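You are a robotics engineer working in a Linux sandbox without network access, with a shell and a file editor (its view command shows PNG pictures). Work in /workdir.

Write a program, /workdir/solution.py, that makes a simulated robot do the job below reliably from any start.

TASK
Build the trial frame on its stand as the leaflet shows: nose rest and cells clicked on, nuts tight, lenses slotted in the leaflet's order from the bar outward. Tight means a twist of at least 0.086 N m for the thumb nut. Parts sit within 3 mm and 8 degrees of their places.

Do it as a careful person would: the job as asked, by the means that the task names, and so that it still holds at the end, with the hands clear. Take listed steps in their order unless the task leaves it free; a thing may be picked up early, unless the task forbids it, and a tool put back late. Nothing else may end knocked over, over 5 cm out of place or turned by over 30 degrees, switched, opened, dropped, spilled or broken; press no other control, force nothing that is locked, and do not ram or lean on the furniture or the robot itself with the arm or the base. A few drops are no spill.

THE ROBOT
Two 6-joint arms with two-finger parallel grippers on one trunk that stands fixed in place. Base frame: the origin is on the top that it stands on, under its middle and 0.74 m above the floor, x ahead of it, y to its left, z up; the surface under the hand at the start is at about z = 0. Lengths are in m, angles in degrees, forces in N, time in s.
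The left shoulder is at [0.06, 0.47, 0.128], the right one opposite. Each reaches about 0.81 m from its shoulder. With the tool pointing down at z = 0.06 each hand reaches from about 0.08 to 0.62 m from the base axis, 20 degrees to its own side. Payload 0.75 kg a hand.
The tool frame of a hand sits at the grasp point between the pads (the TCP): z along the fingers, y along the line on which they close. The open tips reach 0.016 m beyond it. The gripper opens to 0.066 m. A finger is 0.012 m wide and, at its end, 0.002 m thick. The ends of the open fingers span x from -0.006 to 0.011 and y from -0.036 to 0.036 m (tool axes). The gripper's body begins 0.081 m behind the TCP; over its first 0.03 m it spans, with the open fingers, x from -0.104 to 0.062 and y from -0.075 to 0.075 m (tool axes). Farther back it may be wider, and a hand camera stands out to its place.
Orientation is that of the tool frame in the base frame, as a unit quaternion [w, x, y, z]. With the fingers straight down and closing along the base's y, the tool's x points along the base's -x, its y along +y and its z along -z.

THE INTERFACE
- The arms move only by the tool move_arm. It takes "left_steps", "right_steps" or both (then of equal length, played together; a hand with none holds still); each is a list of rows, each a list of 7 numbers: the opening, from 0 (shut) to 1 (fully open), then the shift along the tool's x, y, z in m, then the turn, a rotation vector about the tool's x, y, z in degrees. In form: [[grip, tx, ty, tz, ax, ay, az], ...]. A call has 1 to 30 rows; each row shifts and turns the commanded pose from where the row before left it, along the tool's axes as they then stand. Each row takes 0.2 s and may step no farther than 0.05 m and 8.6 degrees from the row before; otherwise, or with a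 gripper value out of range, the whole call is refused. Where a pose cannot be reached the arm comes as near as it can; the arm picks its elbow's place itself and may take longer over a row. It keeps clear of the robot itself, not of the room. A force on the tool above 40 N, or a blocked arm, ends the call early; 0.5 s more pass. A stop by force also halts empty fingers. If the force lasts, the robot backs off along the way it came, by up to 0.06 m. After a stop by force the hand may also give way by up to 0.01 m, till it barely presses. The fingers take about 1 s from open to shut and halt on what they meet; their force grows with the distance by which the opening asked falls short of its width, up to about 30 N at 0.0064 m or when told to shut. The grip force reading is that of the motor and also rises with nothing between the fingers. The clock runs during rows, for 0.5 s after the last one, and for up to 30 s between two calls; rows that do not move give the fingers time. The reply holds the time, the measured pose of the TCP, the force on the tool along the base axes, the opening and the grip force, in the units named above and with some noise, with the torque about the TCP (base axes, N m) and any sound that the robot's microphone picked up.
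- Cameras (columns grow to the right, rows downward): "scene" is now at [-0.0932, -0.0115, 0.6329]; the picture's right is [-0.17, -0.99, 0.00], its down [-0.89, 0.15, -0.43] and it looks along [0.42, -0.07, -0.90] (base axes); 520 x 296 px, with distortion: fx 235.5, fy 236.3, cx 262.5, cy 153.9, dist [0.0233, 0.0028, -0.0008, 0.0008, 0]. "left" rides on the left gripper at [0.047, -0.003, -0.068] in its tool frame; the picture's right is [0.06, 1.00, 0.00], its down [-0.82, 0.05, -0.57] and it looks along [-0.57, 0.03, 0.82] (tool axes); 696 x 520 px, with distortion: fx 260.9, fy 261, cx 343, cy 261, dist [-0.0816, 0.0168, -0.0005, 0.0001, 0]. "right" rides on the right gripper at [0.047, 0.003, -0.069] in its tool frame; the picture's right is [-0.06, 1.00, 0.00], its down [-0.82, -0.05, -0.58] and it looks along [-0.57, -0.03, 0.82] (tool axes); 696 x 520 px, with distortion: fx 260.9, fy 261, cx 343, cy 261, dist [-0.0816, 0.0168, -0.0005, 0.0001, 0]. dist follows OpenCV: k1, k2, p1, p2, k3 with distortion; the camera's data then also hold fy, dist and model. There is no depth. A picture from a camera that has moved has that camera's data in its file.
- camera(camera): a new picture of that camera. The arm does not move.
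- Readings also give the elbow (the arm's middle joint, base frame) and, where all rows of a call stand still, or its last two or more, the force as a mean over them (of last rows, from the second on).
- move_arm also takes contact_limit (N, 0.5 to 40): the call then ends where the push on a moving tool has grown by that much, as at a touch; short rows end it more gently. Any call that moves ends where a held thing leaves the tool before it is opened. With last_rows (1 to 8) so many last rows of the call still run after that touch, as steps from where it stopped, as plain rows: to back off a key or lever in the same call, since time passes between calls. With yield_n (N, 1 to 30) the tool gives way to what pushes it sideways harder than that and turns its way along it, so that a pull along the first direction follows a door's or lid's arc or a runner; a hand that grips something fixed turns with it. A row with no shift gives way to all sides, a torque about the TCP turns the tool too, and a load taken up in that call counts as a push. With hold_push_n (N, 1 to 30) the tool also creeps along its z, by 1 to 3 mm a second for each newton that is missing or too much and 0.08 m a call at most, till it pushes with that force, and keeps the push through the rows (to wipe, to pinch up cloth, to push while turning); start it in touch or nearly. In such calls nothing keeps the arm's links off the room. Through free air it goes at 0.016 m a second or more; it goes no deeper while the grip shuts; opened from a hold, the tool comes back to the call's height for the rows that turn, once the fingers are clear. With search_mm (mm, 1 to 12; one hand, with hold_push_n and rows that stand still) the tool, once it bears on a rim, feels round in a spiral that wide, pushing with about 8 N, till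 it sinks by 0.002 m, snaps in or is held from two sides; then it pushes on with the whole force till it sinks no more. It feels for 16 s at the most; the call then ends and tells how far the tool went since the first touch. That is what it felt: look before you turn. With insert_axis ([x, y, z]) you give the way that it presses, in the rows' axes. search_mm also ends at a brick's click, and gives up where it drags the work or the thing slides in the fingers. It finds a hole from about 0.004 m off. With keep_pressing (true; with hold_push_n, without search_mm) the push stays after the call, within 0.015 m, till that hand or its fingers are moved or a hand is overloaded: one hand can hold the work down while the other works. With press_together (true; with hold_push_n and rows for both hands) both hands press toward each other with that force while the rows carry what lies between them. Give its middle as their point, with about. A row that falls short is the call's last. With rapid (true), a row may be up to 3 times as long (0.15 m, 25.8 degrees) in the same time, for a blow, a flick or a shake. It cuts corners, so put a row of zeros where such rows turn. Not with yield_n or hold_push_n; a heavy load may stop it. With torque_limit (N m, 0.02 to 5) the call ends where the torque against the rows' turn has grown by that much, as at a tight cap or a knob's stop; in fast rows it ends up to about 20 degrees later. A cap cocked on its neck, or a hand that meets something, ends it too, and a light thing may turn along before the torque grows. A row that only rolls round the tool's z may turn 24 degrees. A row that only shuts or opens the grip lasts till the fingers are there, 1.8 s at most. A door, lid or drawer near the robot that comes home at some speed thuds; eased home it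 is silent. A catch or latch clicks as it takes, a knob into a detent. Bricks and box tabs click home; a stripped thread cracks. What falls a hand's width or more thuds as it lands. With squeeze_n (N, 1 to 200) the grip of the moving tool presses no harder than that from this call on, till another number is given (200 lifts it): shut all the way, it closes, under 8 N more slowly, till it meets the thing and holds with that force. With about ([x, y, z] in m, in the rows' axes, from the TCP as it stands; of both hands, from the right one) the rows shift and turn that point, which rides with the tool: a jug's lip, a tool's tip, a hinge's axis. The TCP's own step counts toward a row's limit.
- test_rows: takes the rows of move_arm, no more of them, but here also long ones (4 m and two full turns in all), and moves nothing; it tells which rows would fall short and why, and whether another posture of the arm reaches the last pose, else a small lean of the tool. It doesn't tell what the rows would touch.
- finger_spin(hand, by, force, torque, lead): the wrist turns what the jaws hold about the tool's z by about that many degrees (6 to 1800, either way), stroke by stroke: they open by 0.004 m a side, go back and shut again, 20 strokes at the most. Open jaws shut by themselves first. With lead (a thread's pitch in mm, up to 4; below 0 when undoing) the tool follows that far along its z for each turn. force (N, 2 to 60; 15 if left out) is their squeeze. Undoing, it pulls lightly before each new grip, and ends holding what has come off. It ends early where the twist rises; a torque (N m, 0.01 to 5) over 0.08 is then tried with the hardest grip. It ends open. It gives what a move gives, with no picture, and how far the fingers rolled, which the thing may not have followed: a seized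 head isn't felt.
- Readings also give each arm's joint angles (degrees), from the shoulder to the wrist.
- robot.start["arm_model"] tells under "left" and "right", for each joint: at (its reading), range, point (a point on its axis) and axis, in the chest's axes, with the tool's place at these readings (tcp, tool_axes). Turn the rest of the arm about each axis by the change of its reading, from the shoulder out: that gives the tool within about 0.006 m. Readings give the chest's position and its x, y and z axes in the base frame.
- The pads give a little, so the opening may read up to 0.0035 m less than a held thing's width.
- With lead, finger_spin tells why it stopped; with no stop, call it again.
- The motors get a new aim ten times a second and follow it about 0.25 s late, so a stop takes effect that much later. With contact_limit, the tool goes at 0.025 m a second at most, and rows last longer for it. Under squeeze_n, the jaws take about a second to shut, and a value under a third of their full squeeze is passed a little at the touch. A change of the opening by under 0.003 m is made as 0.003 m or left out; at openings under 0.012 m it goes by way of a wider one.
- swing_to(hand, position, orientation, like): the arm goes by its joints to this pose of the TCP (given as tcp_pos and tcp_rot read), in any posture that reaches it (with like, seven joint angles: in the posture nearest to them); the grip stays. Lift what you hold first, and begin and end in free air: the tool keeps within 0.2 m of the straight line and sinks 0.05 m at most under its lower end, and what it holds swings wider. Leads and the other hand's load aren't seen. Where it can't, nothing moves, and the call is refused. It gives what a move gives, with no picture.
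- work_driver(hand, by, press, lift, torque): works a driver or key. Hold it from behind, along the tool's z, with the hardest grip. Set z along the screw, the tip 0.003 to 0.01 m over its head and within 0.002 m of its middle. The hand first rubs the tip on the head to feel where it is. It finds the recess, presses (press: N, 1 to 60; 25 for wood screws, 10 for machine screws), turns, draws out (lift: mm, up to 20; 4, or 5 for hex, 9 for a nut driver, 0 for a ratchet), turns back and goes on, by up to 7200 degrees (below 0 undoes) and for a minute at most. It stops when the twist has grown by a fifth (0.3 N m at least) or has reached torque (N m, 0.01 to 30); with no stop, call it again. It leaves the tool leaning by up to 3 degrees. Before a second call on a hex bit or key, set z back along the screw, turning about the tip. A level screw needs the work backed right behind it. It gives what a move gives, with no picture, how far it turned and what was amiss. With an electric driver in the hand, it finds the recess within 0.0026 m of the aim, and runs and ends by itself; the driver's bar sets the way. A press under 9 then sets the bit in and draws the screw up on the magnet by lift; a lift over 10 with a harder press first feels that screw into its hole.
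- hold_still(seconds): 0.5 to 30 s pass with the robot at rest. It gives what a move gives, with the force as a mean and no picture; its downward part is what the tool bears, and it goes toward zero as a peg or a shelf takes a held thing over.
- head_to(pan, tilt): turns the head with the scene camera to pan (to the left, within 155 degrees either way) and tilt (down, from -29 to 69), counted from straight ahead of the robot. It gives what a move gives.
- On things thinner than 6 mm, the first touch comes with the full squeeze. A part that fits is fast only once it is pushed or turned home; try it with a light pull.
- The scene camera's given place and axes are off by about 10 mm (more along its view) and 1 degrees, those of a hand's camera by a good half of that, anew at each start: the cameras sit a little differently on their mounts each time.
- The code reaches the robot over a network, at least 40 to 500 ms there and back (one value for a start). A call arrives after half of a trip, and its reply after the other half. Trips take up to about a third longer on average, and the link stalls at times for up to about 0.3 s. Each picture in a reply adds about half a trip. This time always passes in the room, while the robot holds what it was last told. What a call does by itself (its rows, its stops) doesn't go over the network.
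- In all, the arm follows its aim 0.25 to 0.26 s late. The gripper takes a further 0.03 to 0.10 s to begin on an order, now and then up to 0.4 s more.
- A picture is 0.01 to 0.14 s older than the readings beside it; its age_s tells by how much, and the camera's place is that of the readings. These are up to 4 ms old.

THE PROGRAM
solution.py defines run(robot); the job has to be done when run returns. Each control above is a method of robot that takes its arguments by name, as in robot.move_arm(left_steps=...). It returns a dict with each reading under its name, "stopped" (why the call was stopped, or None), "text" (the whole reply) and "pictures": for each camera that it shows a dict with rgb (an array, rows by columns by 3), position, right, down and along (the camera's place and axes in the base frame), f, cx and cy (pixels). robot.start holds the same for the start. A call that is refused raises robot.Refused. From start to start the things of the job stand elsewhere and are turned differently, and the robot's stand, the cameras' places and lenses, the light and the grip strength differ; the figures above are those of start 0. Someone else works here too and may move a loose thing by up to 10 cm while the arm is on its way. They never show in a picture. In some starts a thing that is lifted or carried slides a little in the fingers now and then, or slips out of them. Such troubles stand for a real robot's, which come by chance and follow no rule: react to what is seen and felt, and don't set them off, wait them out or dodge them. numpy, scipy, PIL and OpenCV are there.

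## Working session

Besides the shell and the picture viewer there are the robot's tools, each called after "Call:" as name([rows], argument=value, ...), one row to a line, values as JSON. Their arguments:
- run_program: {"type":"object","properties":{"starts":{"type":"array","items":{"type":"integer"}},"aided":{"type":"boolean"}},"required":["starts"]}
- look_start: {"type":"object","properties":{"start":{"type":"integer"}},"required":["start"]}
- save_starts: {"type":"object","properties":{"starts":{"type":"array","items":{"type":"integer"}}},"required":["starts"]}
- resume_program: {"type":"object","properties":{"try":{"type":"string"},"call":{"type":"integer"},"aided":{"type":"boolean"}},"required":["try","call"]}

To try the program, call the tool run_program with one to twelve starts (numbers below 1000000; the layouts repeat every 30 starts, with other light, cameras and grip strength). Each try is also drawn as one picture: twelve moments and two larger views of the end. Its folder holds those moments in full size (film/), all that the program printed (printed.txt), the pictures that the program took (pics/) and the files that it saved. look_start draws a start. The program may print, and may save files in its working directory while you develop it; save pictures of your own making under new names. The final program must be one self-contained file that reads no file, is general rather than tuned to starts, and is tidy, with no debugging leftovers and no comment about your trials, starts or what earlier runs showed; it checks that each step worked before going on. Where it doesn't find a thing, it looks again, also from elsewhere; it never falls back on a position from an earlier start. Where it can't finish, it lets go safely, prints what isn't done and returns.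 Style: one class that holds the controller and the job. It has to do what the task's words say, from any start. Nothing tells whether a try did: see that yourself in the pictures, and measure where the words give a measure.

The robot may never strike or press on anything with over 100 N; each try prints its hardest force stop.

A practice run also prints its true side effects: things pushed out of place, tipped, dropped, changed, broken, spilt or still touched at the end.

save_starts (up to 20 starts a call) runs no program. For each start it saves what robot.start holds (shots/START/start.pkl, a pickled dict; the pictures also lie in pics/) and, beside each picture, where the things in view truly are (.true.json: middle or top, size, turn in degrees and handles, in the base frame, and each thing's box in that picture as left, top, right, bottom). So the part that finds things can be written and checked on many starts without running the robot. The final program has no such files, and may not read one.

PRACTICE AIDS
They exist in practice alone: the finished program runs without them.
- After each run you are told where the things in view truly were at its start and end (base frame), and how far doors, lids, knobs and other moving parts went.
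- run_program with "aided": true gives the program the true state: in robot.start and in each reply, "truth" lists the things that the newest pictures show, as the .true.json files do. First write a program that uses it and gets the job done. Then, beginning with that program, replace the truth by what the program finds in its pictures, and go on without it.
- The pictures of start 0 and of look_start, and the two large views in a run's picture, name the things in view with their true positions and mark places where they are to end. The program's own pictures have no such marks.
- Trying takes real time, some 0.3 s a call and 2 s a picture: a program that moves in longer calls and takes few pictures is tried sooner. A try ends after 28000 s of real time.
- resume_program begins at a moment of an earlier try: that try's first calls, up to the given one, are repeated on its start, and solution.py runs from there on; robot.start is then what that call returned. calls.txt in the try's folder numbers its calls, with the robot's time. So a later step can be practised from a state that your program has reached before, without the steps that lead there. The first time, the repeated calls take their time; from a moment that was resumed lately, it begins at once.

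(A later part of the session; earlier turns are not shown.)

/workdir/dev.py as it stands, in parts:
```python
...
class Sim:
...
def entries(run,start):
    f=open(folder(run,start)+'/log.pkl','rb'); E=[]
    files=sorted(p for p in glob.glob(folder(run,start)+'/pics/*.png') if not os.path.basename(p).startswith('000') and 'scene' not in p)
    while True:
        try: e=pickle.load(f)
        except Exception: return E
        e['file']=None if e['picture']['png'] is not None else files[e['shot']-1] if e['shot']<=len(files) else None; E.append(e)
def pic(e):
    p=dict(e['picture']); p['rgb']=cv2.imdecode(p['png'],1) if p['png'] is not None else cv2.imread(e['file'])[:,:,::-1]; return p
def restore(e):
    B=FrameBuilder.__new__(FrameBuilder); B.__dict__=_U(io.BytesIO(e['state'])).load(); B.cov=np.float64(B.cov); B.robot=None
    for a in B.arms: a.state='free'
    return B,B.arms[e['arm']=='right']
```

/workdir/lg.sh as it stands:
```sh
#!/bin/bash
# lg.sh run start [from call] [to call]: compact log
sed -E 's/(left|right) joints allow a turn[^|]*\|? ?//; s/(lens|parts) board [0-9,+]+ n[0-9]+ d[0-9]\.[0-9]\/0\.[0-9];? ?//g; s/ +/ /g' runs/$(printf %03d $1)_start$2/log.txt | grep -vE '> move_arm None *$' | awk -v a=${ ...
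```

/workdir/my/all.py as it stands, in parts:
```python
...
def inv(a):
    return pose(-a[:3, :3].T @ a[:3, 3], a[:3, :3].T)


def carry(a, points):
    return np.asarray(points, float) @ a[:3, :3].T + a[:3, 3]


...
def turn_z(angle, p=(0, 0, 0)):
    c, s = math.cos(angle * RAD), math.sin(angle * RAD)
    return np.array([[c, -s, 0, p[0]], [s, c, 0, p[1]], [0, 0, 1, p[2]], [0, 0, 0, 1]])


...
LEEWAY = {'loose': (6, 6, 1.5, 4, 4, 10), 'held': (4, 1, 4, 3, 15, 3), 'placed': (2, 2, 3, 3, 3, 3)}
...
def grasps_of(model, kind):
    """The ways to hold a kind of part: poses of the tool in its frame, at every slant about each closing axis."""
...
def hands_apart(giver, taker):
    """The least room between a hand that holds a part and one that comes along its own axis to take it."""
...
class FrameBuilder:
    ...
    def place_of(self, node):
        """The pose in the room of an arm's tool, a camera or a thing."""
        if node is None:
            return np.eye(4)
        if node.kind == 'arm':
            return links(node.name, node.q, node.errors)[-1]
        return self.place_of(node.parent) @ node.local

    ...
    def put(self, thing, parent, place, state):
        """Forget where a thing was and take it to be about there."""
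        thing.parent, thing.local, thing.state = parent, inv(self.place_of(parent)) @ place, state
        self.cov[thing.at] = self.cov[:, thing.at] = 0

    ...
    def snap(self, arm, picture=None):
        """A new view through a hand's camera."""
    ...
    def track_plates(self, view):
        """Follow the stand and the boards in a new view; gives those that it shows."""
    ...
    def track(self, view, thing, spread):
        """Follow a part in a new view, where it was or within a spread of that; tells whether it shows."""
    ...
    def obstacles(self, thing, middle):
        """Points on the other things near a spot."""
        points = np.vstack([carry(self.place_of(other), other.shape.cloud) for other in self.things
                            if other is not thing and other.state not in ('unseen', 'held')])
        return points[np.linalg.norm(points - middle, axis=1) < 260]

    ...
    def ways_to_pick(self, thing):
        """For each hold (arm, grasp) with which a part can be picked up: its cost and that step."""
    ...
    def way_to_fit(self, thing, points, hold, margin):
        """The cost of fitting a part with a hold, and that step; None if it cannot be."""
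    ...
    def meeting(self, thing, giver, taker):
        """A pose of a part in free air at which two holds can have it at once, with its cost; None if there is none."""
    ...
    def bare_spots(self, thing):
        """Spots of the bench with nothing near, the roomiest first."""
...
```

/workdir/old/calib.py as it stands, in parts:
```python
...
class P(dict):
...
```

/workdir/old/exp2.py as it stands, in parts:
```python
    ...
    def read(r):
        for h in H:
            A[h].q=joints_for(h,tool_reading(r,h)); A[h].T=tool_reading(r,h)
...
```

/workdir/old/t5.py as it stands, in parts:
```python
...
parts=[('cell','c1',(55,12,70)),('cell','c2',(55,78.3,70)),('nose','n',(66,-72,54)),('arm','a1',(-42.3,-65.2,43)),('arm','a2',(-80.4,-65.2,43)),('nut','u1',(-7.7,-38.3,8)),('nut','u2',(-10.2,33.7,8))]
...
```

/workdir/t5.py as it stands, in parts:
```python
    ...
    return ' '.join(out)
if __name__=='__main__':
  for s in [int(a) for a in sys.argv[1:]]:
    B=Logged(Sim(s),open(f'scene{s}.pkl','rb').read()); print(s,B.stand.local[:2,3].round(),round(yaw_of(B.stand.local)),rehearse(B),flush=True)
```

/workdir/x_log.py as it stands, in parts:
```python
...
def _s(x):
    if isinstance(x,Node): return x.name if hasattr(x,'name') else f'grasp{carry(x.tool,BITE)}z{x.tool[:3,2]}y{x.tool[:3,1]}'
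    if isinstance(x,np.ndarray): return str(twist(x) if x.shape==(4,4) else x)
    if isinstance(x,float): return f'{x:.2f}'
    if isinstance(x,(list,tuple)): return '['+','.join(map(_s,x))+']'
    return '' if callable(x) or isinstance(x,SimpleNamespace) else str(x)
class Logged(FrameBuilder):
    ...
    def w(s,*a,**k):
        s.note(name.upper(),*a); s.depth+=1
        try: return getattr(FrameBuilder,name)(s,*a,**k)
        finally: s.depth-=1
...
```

View /workdir/my/a.png

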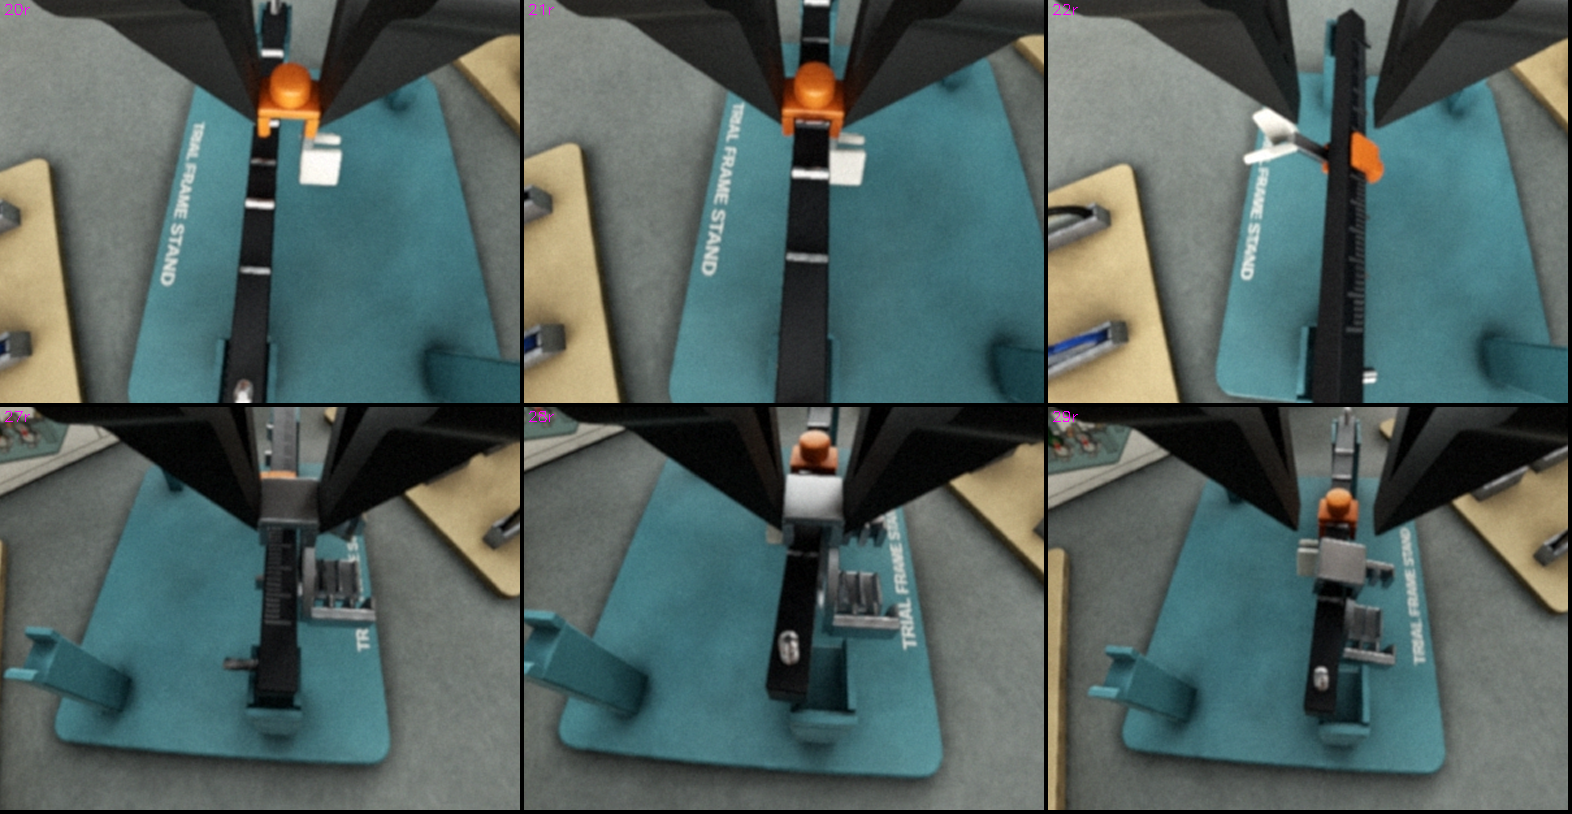

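```bash
cd /workdir && W=200 ./lg.sh 18 16 18 330 | grep -vE 'press [2-8] |best|PLAN|PARK' | head -120
```

```text
c19 #8 R stand 63 n632 d0.8/0.1; 
c19 PICK right bar grasp[ 0. 0. -4.]z[ 0. 0. -1.]y[ 0. -1. 0.] [0. 0. 0. 0. 0. 0.] 33.80
c21 #9 R stand 58 n226 d1.6/0.2; bar 69,71 n396 d2.3/1.5
c23 #10 R stand 58 n273 d0.6/0.1; bar 72 n398 d1.7/0.4
c28 aside [0.6]
c29 opening 8.80
c31 #11 R !stand 58 n56; bar 73 n368 d0.8/0.7
c31 INSERT right bar [ 0. -30. 76. 0. 0. 0.]
c33 #12 R stand 76 n380 d1.5/0.2; bar 56,61 n369 d0.6/0.6
c35 #13 R stand 73 n445 d1.2/0.1; bar 59,65 n371 d0.1/0.2
c40 aside [0.7 0.6]
c44 height 1.45
c45 #14 R stand 72 n463 d1.0/0.1; bar 57,61 n373 d0.3/0.5
c45 held off [-0.7 0.3 1.2 -0.3 -0.6 -0. ]
c48 #15 R stand 67 n641 d1.2/0.1; bar 70,70 n387 d1.4/0.5
c48 placed off True [ 0.1 0.1 0.4 0. 0.6 -0. ]
c48 PICK left nose rest grasp[ 0. 0. -1.5]z[ 0. 0. -1.]y[ 0. -1. 0.] [0. 0. 0. 0. 0. 0.] 40.70
c54 #16 L stand 75 n201 d0.6/0.2; nose rest 63,63 n141 d0.4/0.2
c56 #17 L stand 72 n230 d0.3/0.2; nose rest 60,61 n189 d0.4/0.3
c61 aside [0.7]
c62 opening 16.10
c64 #18 L stand 66 n227 d0.5/0.1; nose rest 58,59 n178 d0.9/0.5
c64 INSERT left nose rest [0. 0. 0. 0. 0. 0.]
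c66 #19 L stand 65 n494 d0.3/0.1; nose rest 38,57 n179 d4.5/0.6; bar 64,66 n362 d0.3/0.2
c68 #20 L stand 69 n482 d0.3/0.1; nose rest 57,58 n172 d0.1/0.1; bar 63,65 n410 d0.2/0.2
c73 aside [1.4 1.3]
c79 aside [1.1 1.1]
c85 aside [0.5 0.5]
c90 height -0.10
c91 press 1 -0.20 [-1.1 0.7 8. ]
c99 press 9 -0.66 [-0.5 -0.3 20. ]
c100 press 10 -0.79 [ 0. -1.6 20.5]
c101 > move_arm None heard: snap
c101 press 11 -1.68 [-0.9 1.4 20.1]
c102 press 12 -1.70 [ 0.7 -0.1 23.1]
c103 press 13 -1.72 [-1.3 3.1 23.8]
c105 #21 L stand 64 n451 d0.3/0.2; nose rest 54,54 n164 d0.6/1.7; bar 55,63 n452 d7.3/0.6
c105 held off [-0.7 0.1 -0.7 -0.4 -1.2 -0.2]
c108 #22 L stand 68 n470 d0.4/0.1; bar 50,65 n429 d7.1/0.9; nose rest 58,59 n153 d7.1/0.7
c108 placed off True [ 0.2 0. -0. -0.3 -0.6 -0. ]
c108 PICK left left cell grasp[ 0. 0. -1.5]z[ 0. 0. -1.]y[ 0. -1. 0.] [0. 0. 0. 0. 0. 0.] 40.70
c110 #23 L stand 78 n189 d0.7/0.1; left cell 64,63 n427 d0.9/0.6
c112 #24 L left cell 63,63 n496 d0.1/0.2
c117 aside [0.2]
c118 opening 16.10
c120 #25 L stand 77 n198 d0.2/0.1; left cell 65,65 n417 d0.1/0.4
c120 INSERT left left cell [-32. 0. 0. 0. 0. 0.]
c122 #26 L stand 77 n288 d0.5/0.2; left cell 60,61 n423 d0.1/0.1; bar 64,63 n294 d0.8/0.5
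c124 #27 L stand 77 n292 d0.4/0.1; left cell 56,56 n421 d0.0/0.1; bar 67,65 n242 d0.8/0.1
c129 aside [1.6 1.6]
c135 aside [0.1 0.1]
c136 height 9.65
c137 press 1 8.35 [-0.5 0.5 1.7]
c143 > move_arm None heard: snap
c145 press 9 -2.00 [ 1.5 -1. 9.3]
c146 press 10 -2.11 [ 2.4 -3.9 12.9]
c147 press 11 -2.23 [ 1.1 -3.7 12.4]
c148 press 12 -2.23 [ 0.8 0.7 12.4]
c149 press 13 -2.26 [ 1.4 -3. 14.6]
c151 #28 L stand 75 n323 d0.4/0.1; left cell 49,48 n381 d0.4/0.8; bar 18,63 n281 d9.6/1.5
c151 held off [-0. -0.3 -1.3 -0. 1.3 -0. ]
c154 #29 L stand 78 n335 d0.7/0.1; bar 61,66 n271 d1.5/0.4; left cell 52,54 n365 d1.4/2.2
c154 placed off True [ 0.9 -0. -0.3 -0.4 1.9 -0.4]
c154 PICK left right cell grasp[ 0. 0. -1.5]z[ 0. 0. -1.]y[0. 1. 0.] [0. 0. 0. 0. 0. 0.] 40.70
c158 #30 L stand 62 n141 d0.4/0.2; right cell 64,64 n472 d0.4/0.5
c160 #31 L stand 65 n143 d0.4/0.1; right cell 62,63 n523 d0.3/0.4
c165 aside [0.3]
c166 opening 16.10
c168 #32 L !stand 34 n98; right cell 64,65 n454 d0.3/0.4
c168 INSERT left right cell [32. 0. 0. 0. 0. 0.]
c170 #33 L stand 76 n329 d0.5/0.1; right cell 61,69 n458 d5.3/0.3; bar 56,60 n173 d0.8/0.1
c172 #34 L stand 76 n313 d0.7/0.2; right cell 61,62 n452 d0.2/0.1; bar 52,57 n268 d0.4/0.7
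c177 aside [0.3 0.3]
c182 height -2.01
c183 press 1 -4.32 [-0.6 0.8 2.2]
c189 > move_arm None heard: snap
c191 press 9 -6.69 [-4. 6.3 14.7]
c192 press 10 -6.69 [-2.6 4. 17.2]
c193 press 11 -6.80 [-2.9 4.7 21. ]
c194 press 12 -6.82 [-4.2 5.7 21.9]
c195 press 13 -6.83 [-4.8 7.8 22.1]
c197 #35 L stand 80 n305 d0.7/0.1; right cell 56,57 n425 d0.4/1.1; bar 59,62 n289 d0.8/0.2
c197 held off [-0.1 -0.2 -2.1 -0.4 1.5 0.5]
c200 #36 L stand 79 n358 d0.6/0.2; bar 52,59 n255 d0.7/0.2; right cell 38,57 n445 d5.3/4.0
c200 placed off True [-0.6 -0.5 -4. 3.3 2.1 1. ]
c200 PICK left left side arm grasp[ 0. 55. 5.5]z[ 0. -0. -1.]y[1. 0. 0.] [0. 0. 0. 0. 0. 0.] 32.80
c203 #37 L stand 78 n496 d0.2/0.1; left side arm 70,69 n241 d0.9/0.8
c205 #38 L stand 69 n297 d0.1/0.1; left side arm 63,64 n298 d0.5/0.4
c210 aside [0.4]
c211 opening 7.90
c213 #39 L stand 77 n422 d0.6/0.2; left side arm 60,60 n272 d0.8/0.7
c213 INSERT left left side arm [-70. 0. 0. 0. 0. 0.]
c215 #40 L stand 75 n417 d0.7/0.2; left side arm 59,59 n318 d1.1/1.4; bar 15,38 n57 d2.4/3.1
c217 #41 L stand 71 n495 d0.5/0.1; left side arm 57,57 n320 d0.3/0.4; bar 31,27 n31 d1.4/1.5
c222 aside [2. 2.1]
c228 aside [0.5 0.5]
c231 height 9.04
c232 #42 L stand 71 n575 d0.4/0.1; left side arm 57,59 n320 d0.6/0.6; bar 15,44 n39 d2.8/4.9
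c232 held off [-1.5 4.9 13.1 -2.9 2. -4.5]
c235 #43 L stand 72 n488 d0.4/0.0; bar 39,43 n117 d0.9/0.7; left side arm 55,64 n305 d6.4/7.1
c235 placed off True [-0.5 0. 2.7 -6.4 -1.6 -4.2]
c235 PICK left right side arm grasp[ 0. 55. 5.5]z[ 0. -0. -1.]y[1. 0. 0.] [0. 0. 0. 0. 0. 0.] 32.80
c238 #44 L stand 77 n333 d0.3/0.1; right side arm 64,64 n209 d1.0/1.0
c240 #45 L stand 75 n168 d1.3/0.3; right side arm 54,51 n296 d0.7/0.5
c245 aside [0.4]
c246 opening 7.90
c248 #46 L stand 79 n313 d0.8/0.2; right side arm 56,41 n275 d0.8/0.4
c248 INSERT left right side arm [70. 0. 0. 0. 0. 0.]
c250 #47 L stand 77 n389 d0.3/0.1; right side arm 63,67 n320 d1.5/1.2; bar 34,36 n104 d0.2/1.0
c252 #48 L stand 73 n483 d0.2/0.0; right side arm 64,68 n320 d0.3/0.3; bar 33,39 n67 d0.4/0.4
c257 aside [0.6 0.6]
c259 height 9.24
c260 #49 L stand 71 n563 d0.3/0.1; right side arm 64,64 n320 d0.6/0.8; bar 34,35 n90 d0.2/0.4
c260 held off [-0.6 0.5 9.4 -1.1 0.2 0.1]
c263 #50 L stand 69 n509 d0.4/0.1; bar 36,37 n73 d0.4/0.1; right side arm 60,76 n257 d1.4/7.4
c263 placed off True [-0.5 0.5 8.9 -7.1 -1.4 0.4]
c263 EXAMINE left nut
c263 LOSE left nut
c263 FIND left nut
c263 SEARCH [left nut] [298.8 271. ] 130
```

```bash
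cd /workdir && W=200 ./lg.sh 18 2 0 130 | grep -vE 'press [2-8] |best .* 1 |PLAN|PARK' | head -60
```

```text
c3 #1 R stand 72,32 n498; parts board 55,59+22 n457; lens board 25,32+14 n660
c6 #2 L !lens board 50 n298; !stand 34 n236
c6 SEARCH [nose rest,left cell,right cell,left side arm,right side arm,left nut,right nut] [278.6 247.5] 180
c8 #3 L parts board 23,39+15 n670 d49.3/3.8; stand 19,67+1 n473 d41.8/3.7; !lens board 32 n108
c10 #4 L parts board 61 n576 d4.9/1.3
c13 #5 L stand 67 n562 d4.3/0.9; 
c13 best nose rest 24 0.17 [383.3 430.6 9.4] up [-1. 0.1 -0.1]
c13 best right side arm 24 0.52 [298.6 325.1 29.7] up [-0. 0. 1.]
c13 best left nut 24 0.42 [315.8 251.4 8.4] up [-0. 0. 1.]
c13 best right nut 24 0.40 [375.2 244.7 18.8] up [0. 0.1 1. ]
c13 SEARCH [bar,red lens,black lens,yellow lens,blue lens,green lens,white lens] [ 322.3 -238.6] 150
c15 #6 R stand 77 n668 d3.2/0.6
c17 #7 R 
c19 #8 R stand 66 n431 d0.6/0.2; 
c19 PICK right bar grasp[ 0. 0. -4.]z[ 0. 0. -1.]y[ 0. -1. 0.] [0. 0. 0. 0. 0. 0.] 33.80
c21 #9 R stand 63 n353 d2.4/0.2; bar 74 n384 d2.3/0.5
c23 #10 R stand 54 n429 d1.3/0.1; !parts board 25 n130; bar 73 n505 d1.9/0.3
c28 aside [1.]
c34 aside [0.9]
c35 opening 8.70
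c37 #11 R stand 44 n180 d1.3/0.2; !parts board 25 n25; bar 71 n456 d1.6/0.8
c37 INSERT right bar [ 0. -30. 76. 0. 0. 0.]
c39 #12 R stand 74 n462 d3.2/0.2; bar 69,68 n458 d0.2/0.2
c41 #13 R stand 72 n487 d1.8/0.0; bar 68,68 n461 d0.1/0.1
c46 aside [0.3 0.6]
c47 height 9.37
c48 #14 R stand 70 n479 d1.9/0.0; bar 69,68 n460 d0.0/0.1
c48 held off [ 0.5 1.1 9.2 0. -0.1 -0.2]
c51 #15 R stand 69 n588 d2.0/0.1; bar 73 n360 d1.8/1.0
c51 placed off True [ 0.1 0.2 0.2 -0.2 1. -0. ]
c51 FIND nose rest
c51 SEARCH [nose rest] [242.1 172. ] 130
c54 #16 L 
c56 #17 L stand 74 n400 d1.2/0.2; 
c58 #18 L stand 60 n353 d1.0/0.2; !lens board 30 n25
c58 best nose rest 24 0.63 [226.2 209.2 16.5] up [ 1. 0.1 -0.1]
c58 EXAMINE nose rest
c58 LOSE nose rest
c58 SEARCH [nose rest] [308.4 243.7] 170
c60 #19 L stand 65 n515 d1.0/0.2
c62 #20 L 
c65 #21 L stand 68 n327 d0.5/0.1; 
c65 best nose rest 24 0.18 [333. 391.4 15.4] up [-0. 1. 0.2]
c65 SEARCH [nose rest] [150 240] 150
c67 #22 L 
c69 #23 L stand 56 n114 d1.3/0.2
c71 #24 L stand 52 n138 d0.7/0.2; 
c71 best nose rest 24 0.15 [197.2 219. 19. ] up [ 0.1 -1. -0.2]
c71 SEARCH [nose rest] [380 240] 150
c73 #25 L stand 64 n221 d1.2/0.2
c75 #26 L stand 72 n180 d0.8/0.2
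c77 #27 L stand 64 n205 d1.1/0.2; 
c77 best nose rest 24 0.18 [290.9 383. 18.3] up [0.1 0.9 0.3]
c77 SEARCH [nose rest] [345.5 13.5] 170
c79 #28 L stand 64 n613 d0.6/0.2
c81 #29 L stand 62 n569 d0.5/0.3; 
c84 #30 R stand 64 n652 d1.7/0.2; 
c84 best nose rest 24 0.21 [476.1 -73.6 15.7] up [ 0.9 0.4 -0.1]
c84 SEARCH [nose rest] [150 0] 150
c86 #31 R stand 67 n429 d1.2/0.2; 
```

```bash
cd /workdir && head -c 1500 runs/018_start16/calls.txt; echo; cat > t6.py <<'E'
# errors of the filter against the truth, in the stand's frame, from the state logged at the NEXT picture's time is not usable, so replay each look
exec(open('dev.py').read())
TN={'bridge bar':'bar','lens cell':'cell','thumb nut':'nut','nose rest':'nose rest','side arm':'side arm','minus sphere lens':'red lens','plus sphere lens':'black lens','minus cylinder lens':'yellow lens','plus cylinder lens':'blue lens','filter lens':'green lens','prism lens':'white lens'}
run,s=int(sys.argv[1]),int(sys.argv[2]); lo,hi=int(sys.argv[3]),int(sys.argv[4])
for e in entries(run,s):
    if not lo<=e['shot']<=hi or 'insert' not in e['where']: continue
    B,arm=restore(e); S=[t for t in e['truth'] if t['name']=='trial frame stand']
    if not S or not arm.load: continue
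    th=arm.load; v=B.snap(arm,pic(e)); B.track_plates(v); S=turn_z(S[0]['yaw'],np.array(S[0]['centre'])*(1000,1000,0))
    def err():
        c=carry(inv(B.place_of(B.stand))@B.place_of(th),th.shape.middle)
        return min((c-carry(inv(S),np.array(t['centre'])*1000) for t in e['truth'] if TN.get(t['name'])==th.model),key=np.linalg.norm,default=None)
    a=err(); B.track(v,th,LEEWAY['held']); print(e['shot'],th.name,a,'->',err(),'in tool',carry(th.local,th.shape.middle))
E
python t6.py 18 16 0 52; python t6.py 18 24 0 60
```

```text
1 2.3 s swing_to
2 4.3 s move_arm
3 4.3 s camera
4 7.4 s swing_to
5 9.6 s move_arm
6 9.7 s camera
7 14.0 s move_arm
8 14.0 s camera
9 17.6 s move_arm
10 17.7 s camera
11 24.4 s move_arm
12 25.8 s move_arm
13 25.9 s camera
14 30.0 s move_arm
15 30.0 s camera
16 33.8 s move_arm
17 33.9 s camera
18 37.7 s move_arm
19 37.8 s camera
20 42.8 s move_arm
21 42.9 s camera
22 45.6 s move_arm
23 45.7 s camera
24 46.8 s move_arm
25 47.9 s move_arm
26 48.8 s move_arm
27 49.8 s move_arm
28 50.8 s move_arm
29 52.0 s move_arm
30 53.6 s move_arm
31 53.7 s camera
32 60.7 s move_arm
33 60.8 s camera
34 62.4 s move_arm
35 62.5 s camera
36 63.7 s move_arm
37 64.7 s move_arm
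38 65.7 s move_arm
39 66.7 s move_arm
40 67.7 s move_arm
41 68.7 s move_arm
42 69.8 s move_arm
43 70.8 s move_arm
44 71.8 s move_arm
45 71.8 s camera
46 73.0 s move_arm
47 74.8 s move_arm
48 74.9 s camera
49 77.4 s move_arm
50 78.2 s swing_to
51 82.7 s move_arm
52 89.3 s move_arm
53 90.7 s move_arm
54 90.8 s camera
55 93.0 s move_arm
56 93.1 s camera
57 94.3 s move_arm
58 95.3 s move_arm
59 96.3 s move_arm
60 97.3 s move_arm
61 98.3 s move_arm
62 99.5 s move_arm
63 101.1 s move_arm
64 101.2 s camera
65 107.8 s move_arm
66 107.8 s camera
67 110.2 s move_arm
68 110.2 s camera
69 111.4 s move_arm
70 112.4 s move_arm
71 113.4 s move_arm
72 114.4 s move_arm
73 115.4 s move_arm
74 116.8 s move_arm
75 117.8 s move_arm
76 118.8 s move_arm
77 119.8 s move_arm
78 120.8 s move_arm
79 121.8 s move_arm
80 123.2 s move_arm
81 124.2 s move_a
12 bar [-1.56 -0.36  0.57] -> [-1.69 -0.31 -0.01] in tool [ 2.58 -0.07  8.53]
13 bar [-1.3  -0.02 -0.6 ] -> [-1.33 -0.03 -0.72] in tool [ 2.57 -0.06  8.65]
14 bar [-1.12 -0.65  0.07] -> [-1.2  -0.73 -0.22] in tool [2.49 0.01 8.92]
19 nose rest [-0.19 -0.67  3.55] -> [-0.64 -0.55 -0.89] in tool [ 2.25 -5.81 29.48]
20 nose rest [-1.32 -0.08 -0.6 ] -> [-1.28 -0.12 -0.53] in tool [ 2.29 -5.77 29.41]
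21 nose rest [-1.6  -0.59 -0.32] -> [-1.11 -0.53 -0.03] in tool [ 2.77 -5.81 29.11]
26 left cell [ 0.23 -0.01  1.49] -> [ 0.14 -0.09  1.4 ] in tool [ 3.25 11.64 37.13]
27 left cell [-0.11 -0.52  0.83] -> [-0.11 -0.55  0.83] in tool [ 3.25 11.67 37.12]
28 left cell [-0.69 -0.39  1.39] -> [-0.29 -0.43  1.41] in tool [ 3.65 11.72 37.08]
33 right cell [ 0.2  -0.37  6.26] -> [ 0.08 -0.28  0.96] in tool [  3.68 -11.5   41.71]
34 right cell [-0.47 -0.79  1.48] -> [-0.4  -0.82  1.33] in tool [  3.62 -11.54  41.86]
35 right cell [ 0.56 -0.57  0.73] -> [ 0.14 -0.62  0.7 ] in tool [  4.04 -11.58  41.9 ]
40 left side arm [ 0.26  0.34 -0.17] -> [ 0.22  0.17 -1.32] in tool [12.41 -0.05 28.41]
41 left side arm [ 0.43  0.7  -1.81] -> [ 0.44  0.63 -2.12] in tool [12.34 -0.04 28.72]
42 left side arm [-0.53  0.21 -1.95] -> [-0.52  0.05 -2.57] in tool [12.16 -0.01 29.33]
47 right side arm [ 0.05 -0.71  0.34] -> [ 0.05 -1.23 -1.08] in tool [10.65 -0.03 28.6 ]
48 right side arm [ 0.26 -1.55 -1.52] -> [ 0.28 -1.67 -1.85] in tool [10.51 -0.02 28.92]
49 right side arm [ 0.02 -1.03 -1.4 ] -> [ 0.05 -1.21 -1.97] in tool [10.29  0.01 29.46]
12 bar [ 0.58 -0.42  1.5 ] -> [ 0.54 -0.42  1.84] in tool [ 2.33 -0.06  8.49]
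13 bar [0.63 0.27 1.51] -> [0.62 0.28 1.5 ] in tool [ 2.33 -0.05  8.5 ]
14 bar [0.14 0.33 2.27] -> [0.17 0.36 2.29] in tool [ 2.3  -0.02  8.48]
19 nose rest [-0.71  0.71 -0.58] -> [-0.75  0.63 -0.66] in tool [ 3.25 -5.61 24.72]
20 nose rest [-1.03  0.29 -0.51] -> [-1.04  0.28 -0.48] in tool [ 3.24 -5.6  24.69]
21 nose rest [-0.06 -0.21 -0.93] -> [ 0.06 -0.2  -0.64] in tool [ 3.36 -5.61 24.4 ]
26 left cell [-0.13  0.27  0.86] -> [-0.06  0.31  0.77] in tool [  2.99 -11.44  36.99]
27 left cell [ 0.34 -0.04  1.  ] -> [ 0.48 -0.06  0.59] in tool [  2.89 -11.48  37.4 ]
28 left cell [ 2.35 -0.51 -0.43] -> [-0.74  0.11  0.58] in tool [  5.88 -10.84  36.12]
33 right cell [-0.64  0.    1.65] -> [-0.52 -0.03  1.45] in tool [  1.87 -11.51  36.02]
34 right cell [-0.05 -0.61  1.02] -> [ 0.08 -0.62  0.77] in tool [  1.77 -11.52  36.29]
35 right cell [ 0.48 -0.97  0.36] -> [-0.04 -0.98  0.42] in tool [  2.29 -11.56  36.17]
40 left side arm [ 0.54 -1.3  -2.85] -> [ 0.63 -1.27 -3.24] in tool [10.64  0.11 28.28]
41 left side arm [-0.64 -1.53 -3.16] -> [-0.62 -1.57 -3.27] in tool [10.59  0.12 28.39]
42 left side arm [-0.04 -1.45 -3.35] -> [-0.02 -1.44 -2.92] in tool [10.62  0.14 27.96]
50 right side arm [ 0.44 -0.43  1.11] -> [ 0.43 -0.46  1.18] in tool [-6.11  0.03 26.07]
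51 right side arm [ 0.39 -0.59  0.88] -> [ 0.44 -0.6   0.99] in tool [-6.09 -0.02 25.95]
52 right side arm [ 0.31 -1.22  0.17] -> [ 0.43 -1.2   0.3 ] in tool [-6.12 -0.13 25.83]
57 left nut [ 0.59  2.19 -1.74] -> [ 0.52  2.13 -1.72] in tool [ 3.2   0.09 13.79]
58 left nut [ 0.24  1.61 -1.45] -> [ 0.24  1.6  -1.46] in tool [ 3.21  0.09 13.79]
59 left nut [ 0.67  1.55 -1.1 ] -> [ 0.55  1.39 -0.98] in tool [ 3.41  0.11 13.67]
```

```bash
cd /workdir
cat > t7.py <<'E'
exec(open('t5.py').read().split("if __name__")[0])
for a in sys.argv[1:]:
    s,k=map(int,a.split(':')); B=Logged(Sim(s),open(f'scene{s}.pkl','rb').read())
    for th in B.parts[:k]: B.put(th,th.base,B.place_of(th.base)@th.goal,'placed')
    th=B.parts[k]; P=B.place_of(th); print(a,th.name,carry(inv(B.place_of(B.parts_board))@P,th.shape.middle),'up',P[2,:3],'low',carry(P,th.shape.hull)[:,2].min().round(1))
    W=B.ways_to_pick(th); print('  picks',len(W),[(h[0].name[0],round(w[0]),_s(h[1])[5:-10]) for h,w in sorted(W.items(),key=lambda x:x[1][0])[:4]])
    pts=B.obstacles(th,(B.place_of(th.base)@th.goal)[:3,3]); En={h:w[0] for h in itertools.product(B.arms,grasps_of(th.model,th.kind)) if (w:=B.way_to_fit(th,pts,h,1))}
    print('  ends',[sum(h[0] is a for h in En) for a in B.arms],'spots',[s[:2].round() for s in B.bare_spots(th)][:2])
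    ok=[(g,t) for g in W for t in En if g[0] is not t[0] and hands_apart(g[1],t[1])>4]; print('  apart',len(ok),'meet',sum(B.meeting(th,g,t) is not None for g,t in ok[:20]))
E
python t7.py 0:1 3:1 9:1 19:1 20:1 21:1 0:3 4:2 1:3 1:7 9:6 19:7 12:5 4:9
```

```text
0:1 nose rest [  89.  -102.3   10.5] up [ 1.  -0.  -0.3] low -1.1
  picks 10 [('l', 3, '[ 2.5  0.  -1.5]z[-1.   0.   0.3]y[ 0'), ('l', 6, '[ 2.5  0.  -1.5]z[-1.  0. -0.]y'), ('l', 6, '[ 2.5  0.  -1.5]z[-1.  0. -0.]y[ 0'), ('l', 11, '[ 0.   0.  -1.5]z[-1.  0. -0.]y[ 0')]
  ends [49, 39] spots [array([130., -90.]), array([130., -30.])]
  apart 0 meet 0
3:1 nose rest [  46.2 -128.7   11.4] up [ 0.  -0.9 -0.3] low 2.2
  picks 39 [('l', 7, '[0. 0. 1.]z[0.  0.9 0.5]y[-1'), ('l', 9, '[ 0. -3.  1.]z[0.  1.  0.3]y[-1'), ('l', 10, '[ 0. -3.  1.]z[0.  0.9 0.5]y[-1'), ('l', 11, '[0. 0. 1.]z[0.  1.  0.3]y[-1')]
  ends [29, 25] spots [array([160.,   0.]), array([145., -15.])]
  apart 0 meet 0
9:1 nose rest [ 91.3 -88.6  11.9] up [ 1.  -0.1  0. ] low -0.6
  picks 0 []
  ends [46, 45] spots [array([415., -15.]), array([400., -30.])]
  apart 0 meet 0
19:1 nose rest [-3.7  4.5 17. ] up [ 1.   0.  -0.1] low 8.6
  picks 1 [('l', 11, '[ 2.5  0.  -1.5]z[-1.   0.   0.3]y[ 0')]
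  ends [37, 35] spots [array([145.,   0.]), array([130.,  30.])]
  apart 0 meet 0
20:1 nose rest [121.1 -15.5   9.1] up [ 1.   0.1 -0.1] low 0.0
  picks 0 []
  ends [37, 31] spots [array([160.,   0.]), array([130.,   0.])]
  apart 0 meet 0
21:1 nose rest [-5.5 14.7 16.8] up [ 1.   0.  -0.1] low 7.8
  picks 0 []
  ends [31, 37] spots [array([130.,   0.]), array([130., -45.])]
  apart 0 meet 0
0:3 right cell [ 83.1 -27.6  28.5] up [0. 1. 0.] low 7.2
  picks 14 [('l', 11, '[ 0.  0. -1.]z[ 0. -1.  0.]y'), ('l', 11, '[ 0.  0. -1.]z[ 0. -1.  0.]y[-1'), ('l', 12, '[ 0.  0. -1.]z[ 0.  -1.  -0.3]y'), ('l', 12, '[ 0.  0. -1.]z[ 0.  -1.  -0.3]y[-1')]
  ends [9, 8] spots [array([130., 150.]), array([130., -30.])]
  apart 0 meet 0
4:2 left cell [11.2  4.8 29.3] up [-0.  1. -0.] low 9.2
  picks 11 [('l', 11, '[ 0.  0. -1.]z[ 0. -1.  0.]y'), ('l', 11, '[ 0.  0. -1.]z[ 0. -1.  0.]y[-1'), ('l', 13, '[ 0.  0. -1.]z[ 0.  -1.   0.3]y'), ('l', 14, '[ 0.  0. -1.]z[ 0.  -1.  -0.3]y')]
  ends [13, 6] spots [array([415.,  60.]), array([415.,  15.])]
  apart 0 meet 0
1:3 right cell [ 73. 167.  23.] up [-0.9 -0.2 -0.3] low 1.7
  picks 0 []
  ends [6, 13] spots [array([415., -75.]), array([400., -90.])]
  apart 0 meet 0
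1:7 right nut [  28.9 -112.6    9.6] up [-0.  1. -0.] low 1.6
  picks 0 []
  ends [17, 25] spots [array([415.,   0.]), array([400., -30.])]
  apart 0 meet 0
9:6 left nut [91.5 28.1  8.7] up [0. 0. 1.] low 2.4
  picks 0 []
  ends [26, 18] spots [array([385.,   0.]), array([400., -15.])]
  apart 0 meet 0
19:7 right nut [110.  -56.9   6.9] up [ 0.  -0.1 -1. ] low -0.0
  picks 1 [('l', 27, '[0. 0. 5.]z[ 0.  -0.3  1. ]y[-1')]
  ends [17, 19] spots [array([175.,   0.]), array([145.,  15.])]
  apart 0 meet 0
12:5 right side arm [-78.2 155.5   9.8] up [-1.   0.  -0.3] low -0.2
  picks 0 []
  ends [16, 15] spots [array([130., 105.]), array([130., 120.])]
  apart 0 meet 0
4:9 black lens [477.1 -75.4  37.8] up [-0.   0.1  1. ] low 8.2
  picks 0 []
  ends [11, 7] spots [array([415.,  60.]), array([145., 150.])]
  apart 0 meet 0
```

```bash
cd /workdir && ls && wc -l src/* && cat build.sh
```

```text
build.sh
dev.py
lg.sh
lib.py
my
old
pics
runs
shots
solution.py
src
start0
t1.py
t2.py
t3.py
t4.py
t5.py
t6.py
t7.py
v.py
x_log.py
x_survey.py
x_trim.py
  232 src/a_geom.py
  104 src/b_models.py
  328 src/c_vision.py
  175 src/d_arms.py
  122 src/e_things.py
  241 src/f_control.py
  154 src/g_look.py
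  103 src/h_travel.py
  136 src/i_find.py
  148 src/j_plan.py
  176 src/k_hands.py
   49 src/l_job.py
 1968 total
#!/bin/bash
# build.sh [extra dev files]: concatenates the sources into solution.py
cd /workdir; cat src/[a-z]_*.py "$@" > solution.py; python -c "import ast;ast.parse(open('solution.py').read())"; wc -l solution.py
```

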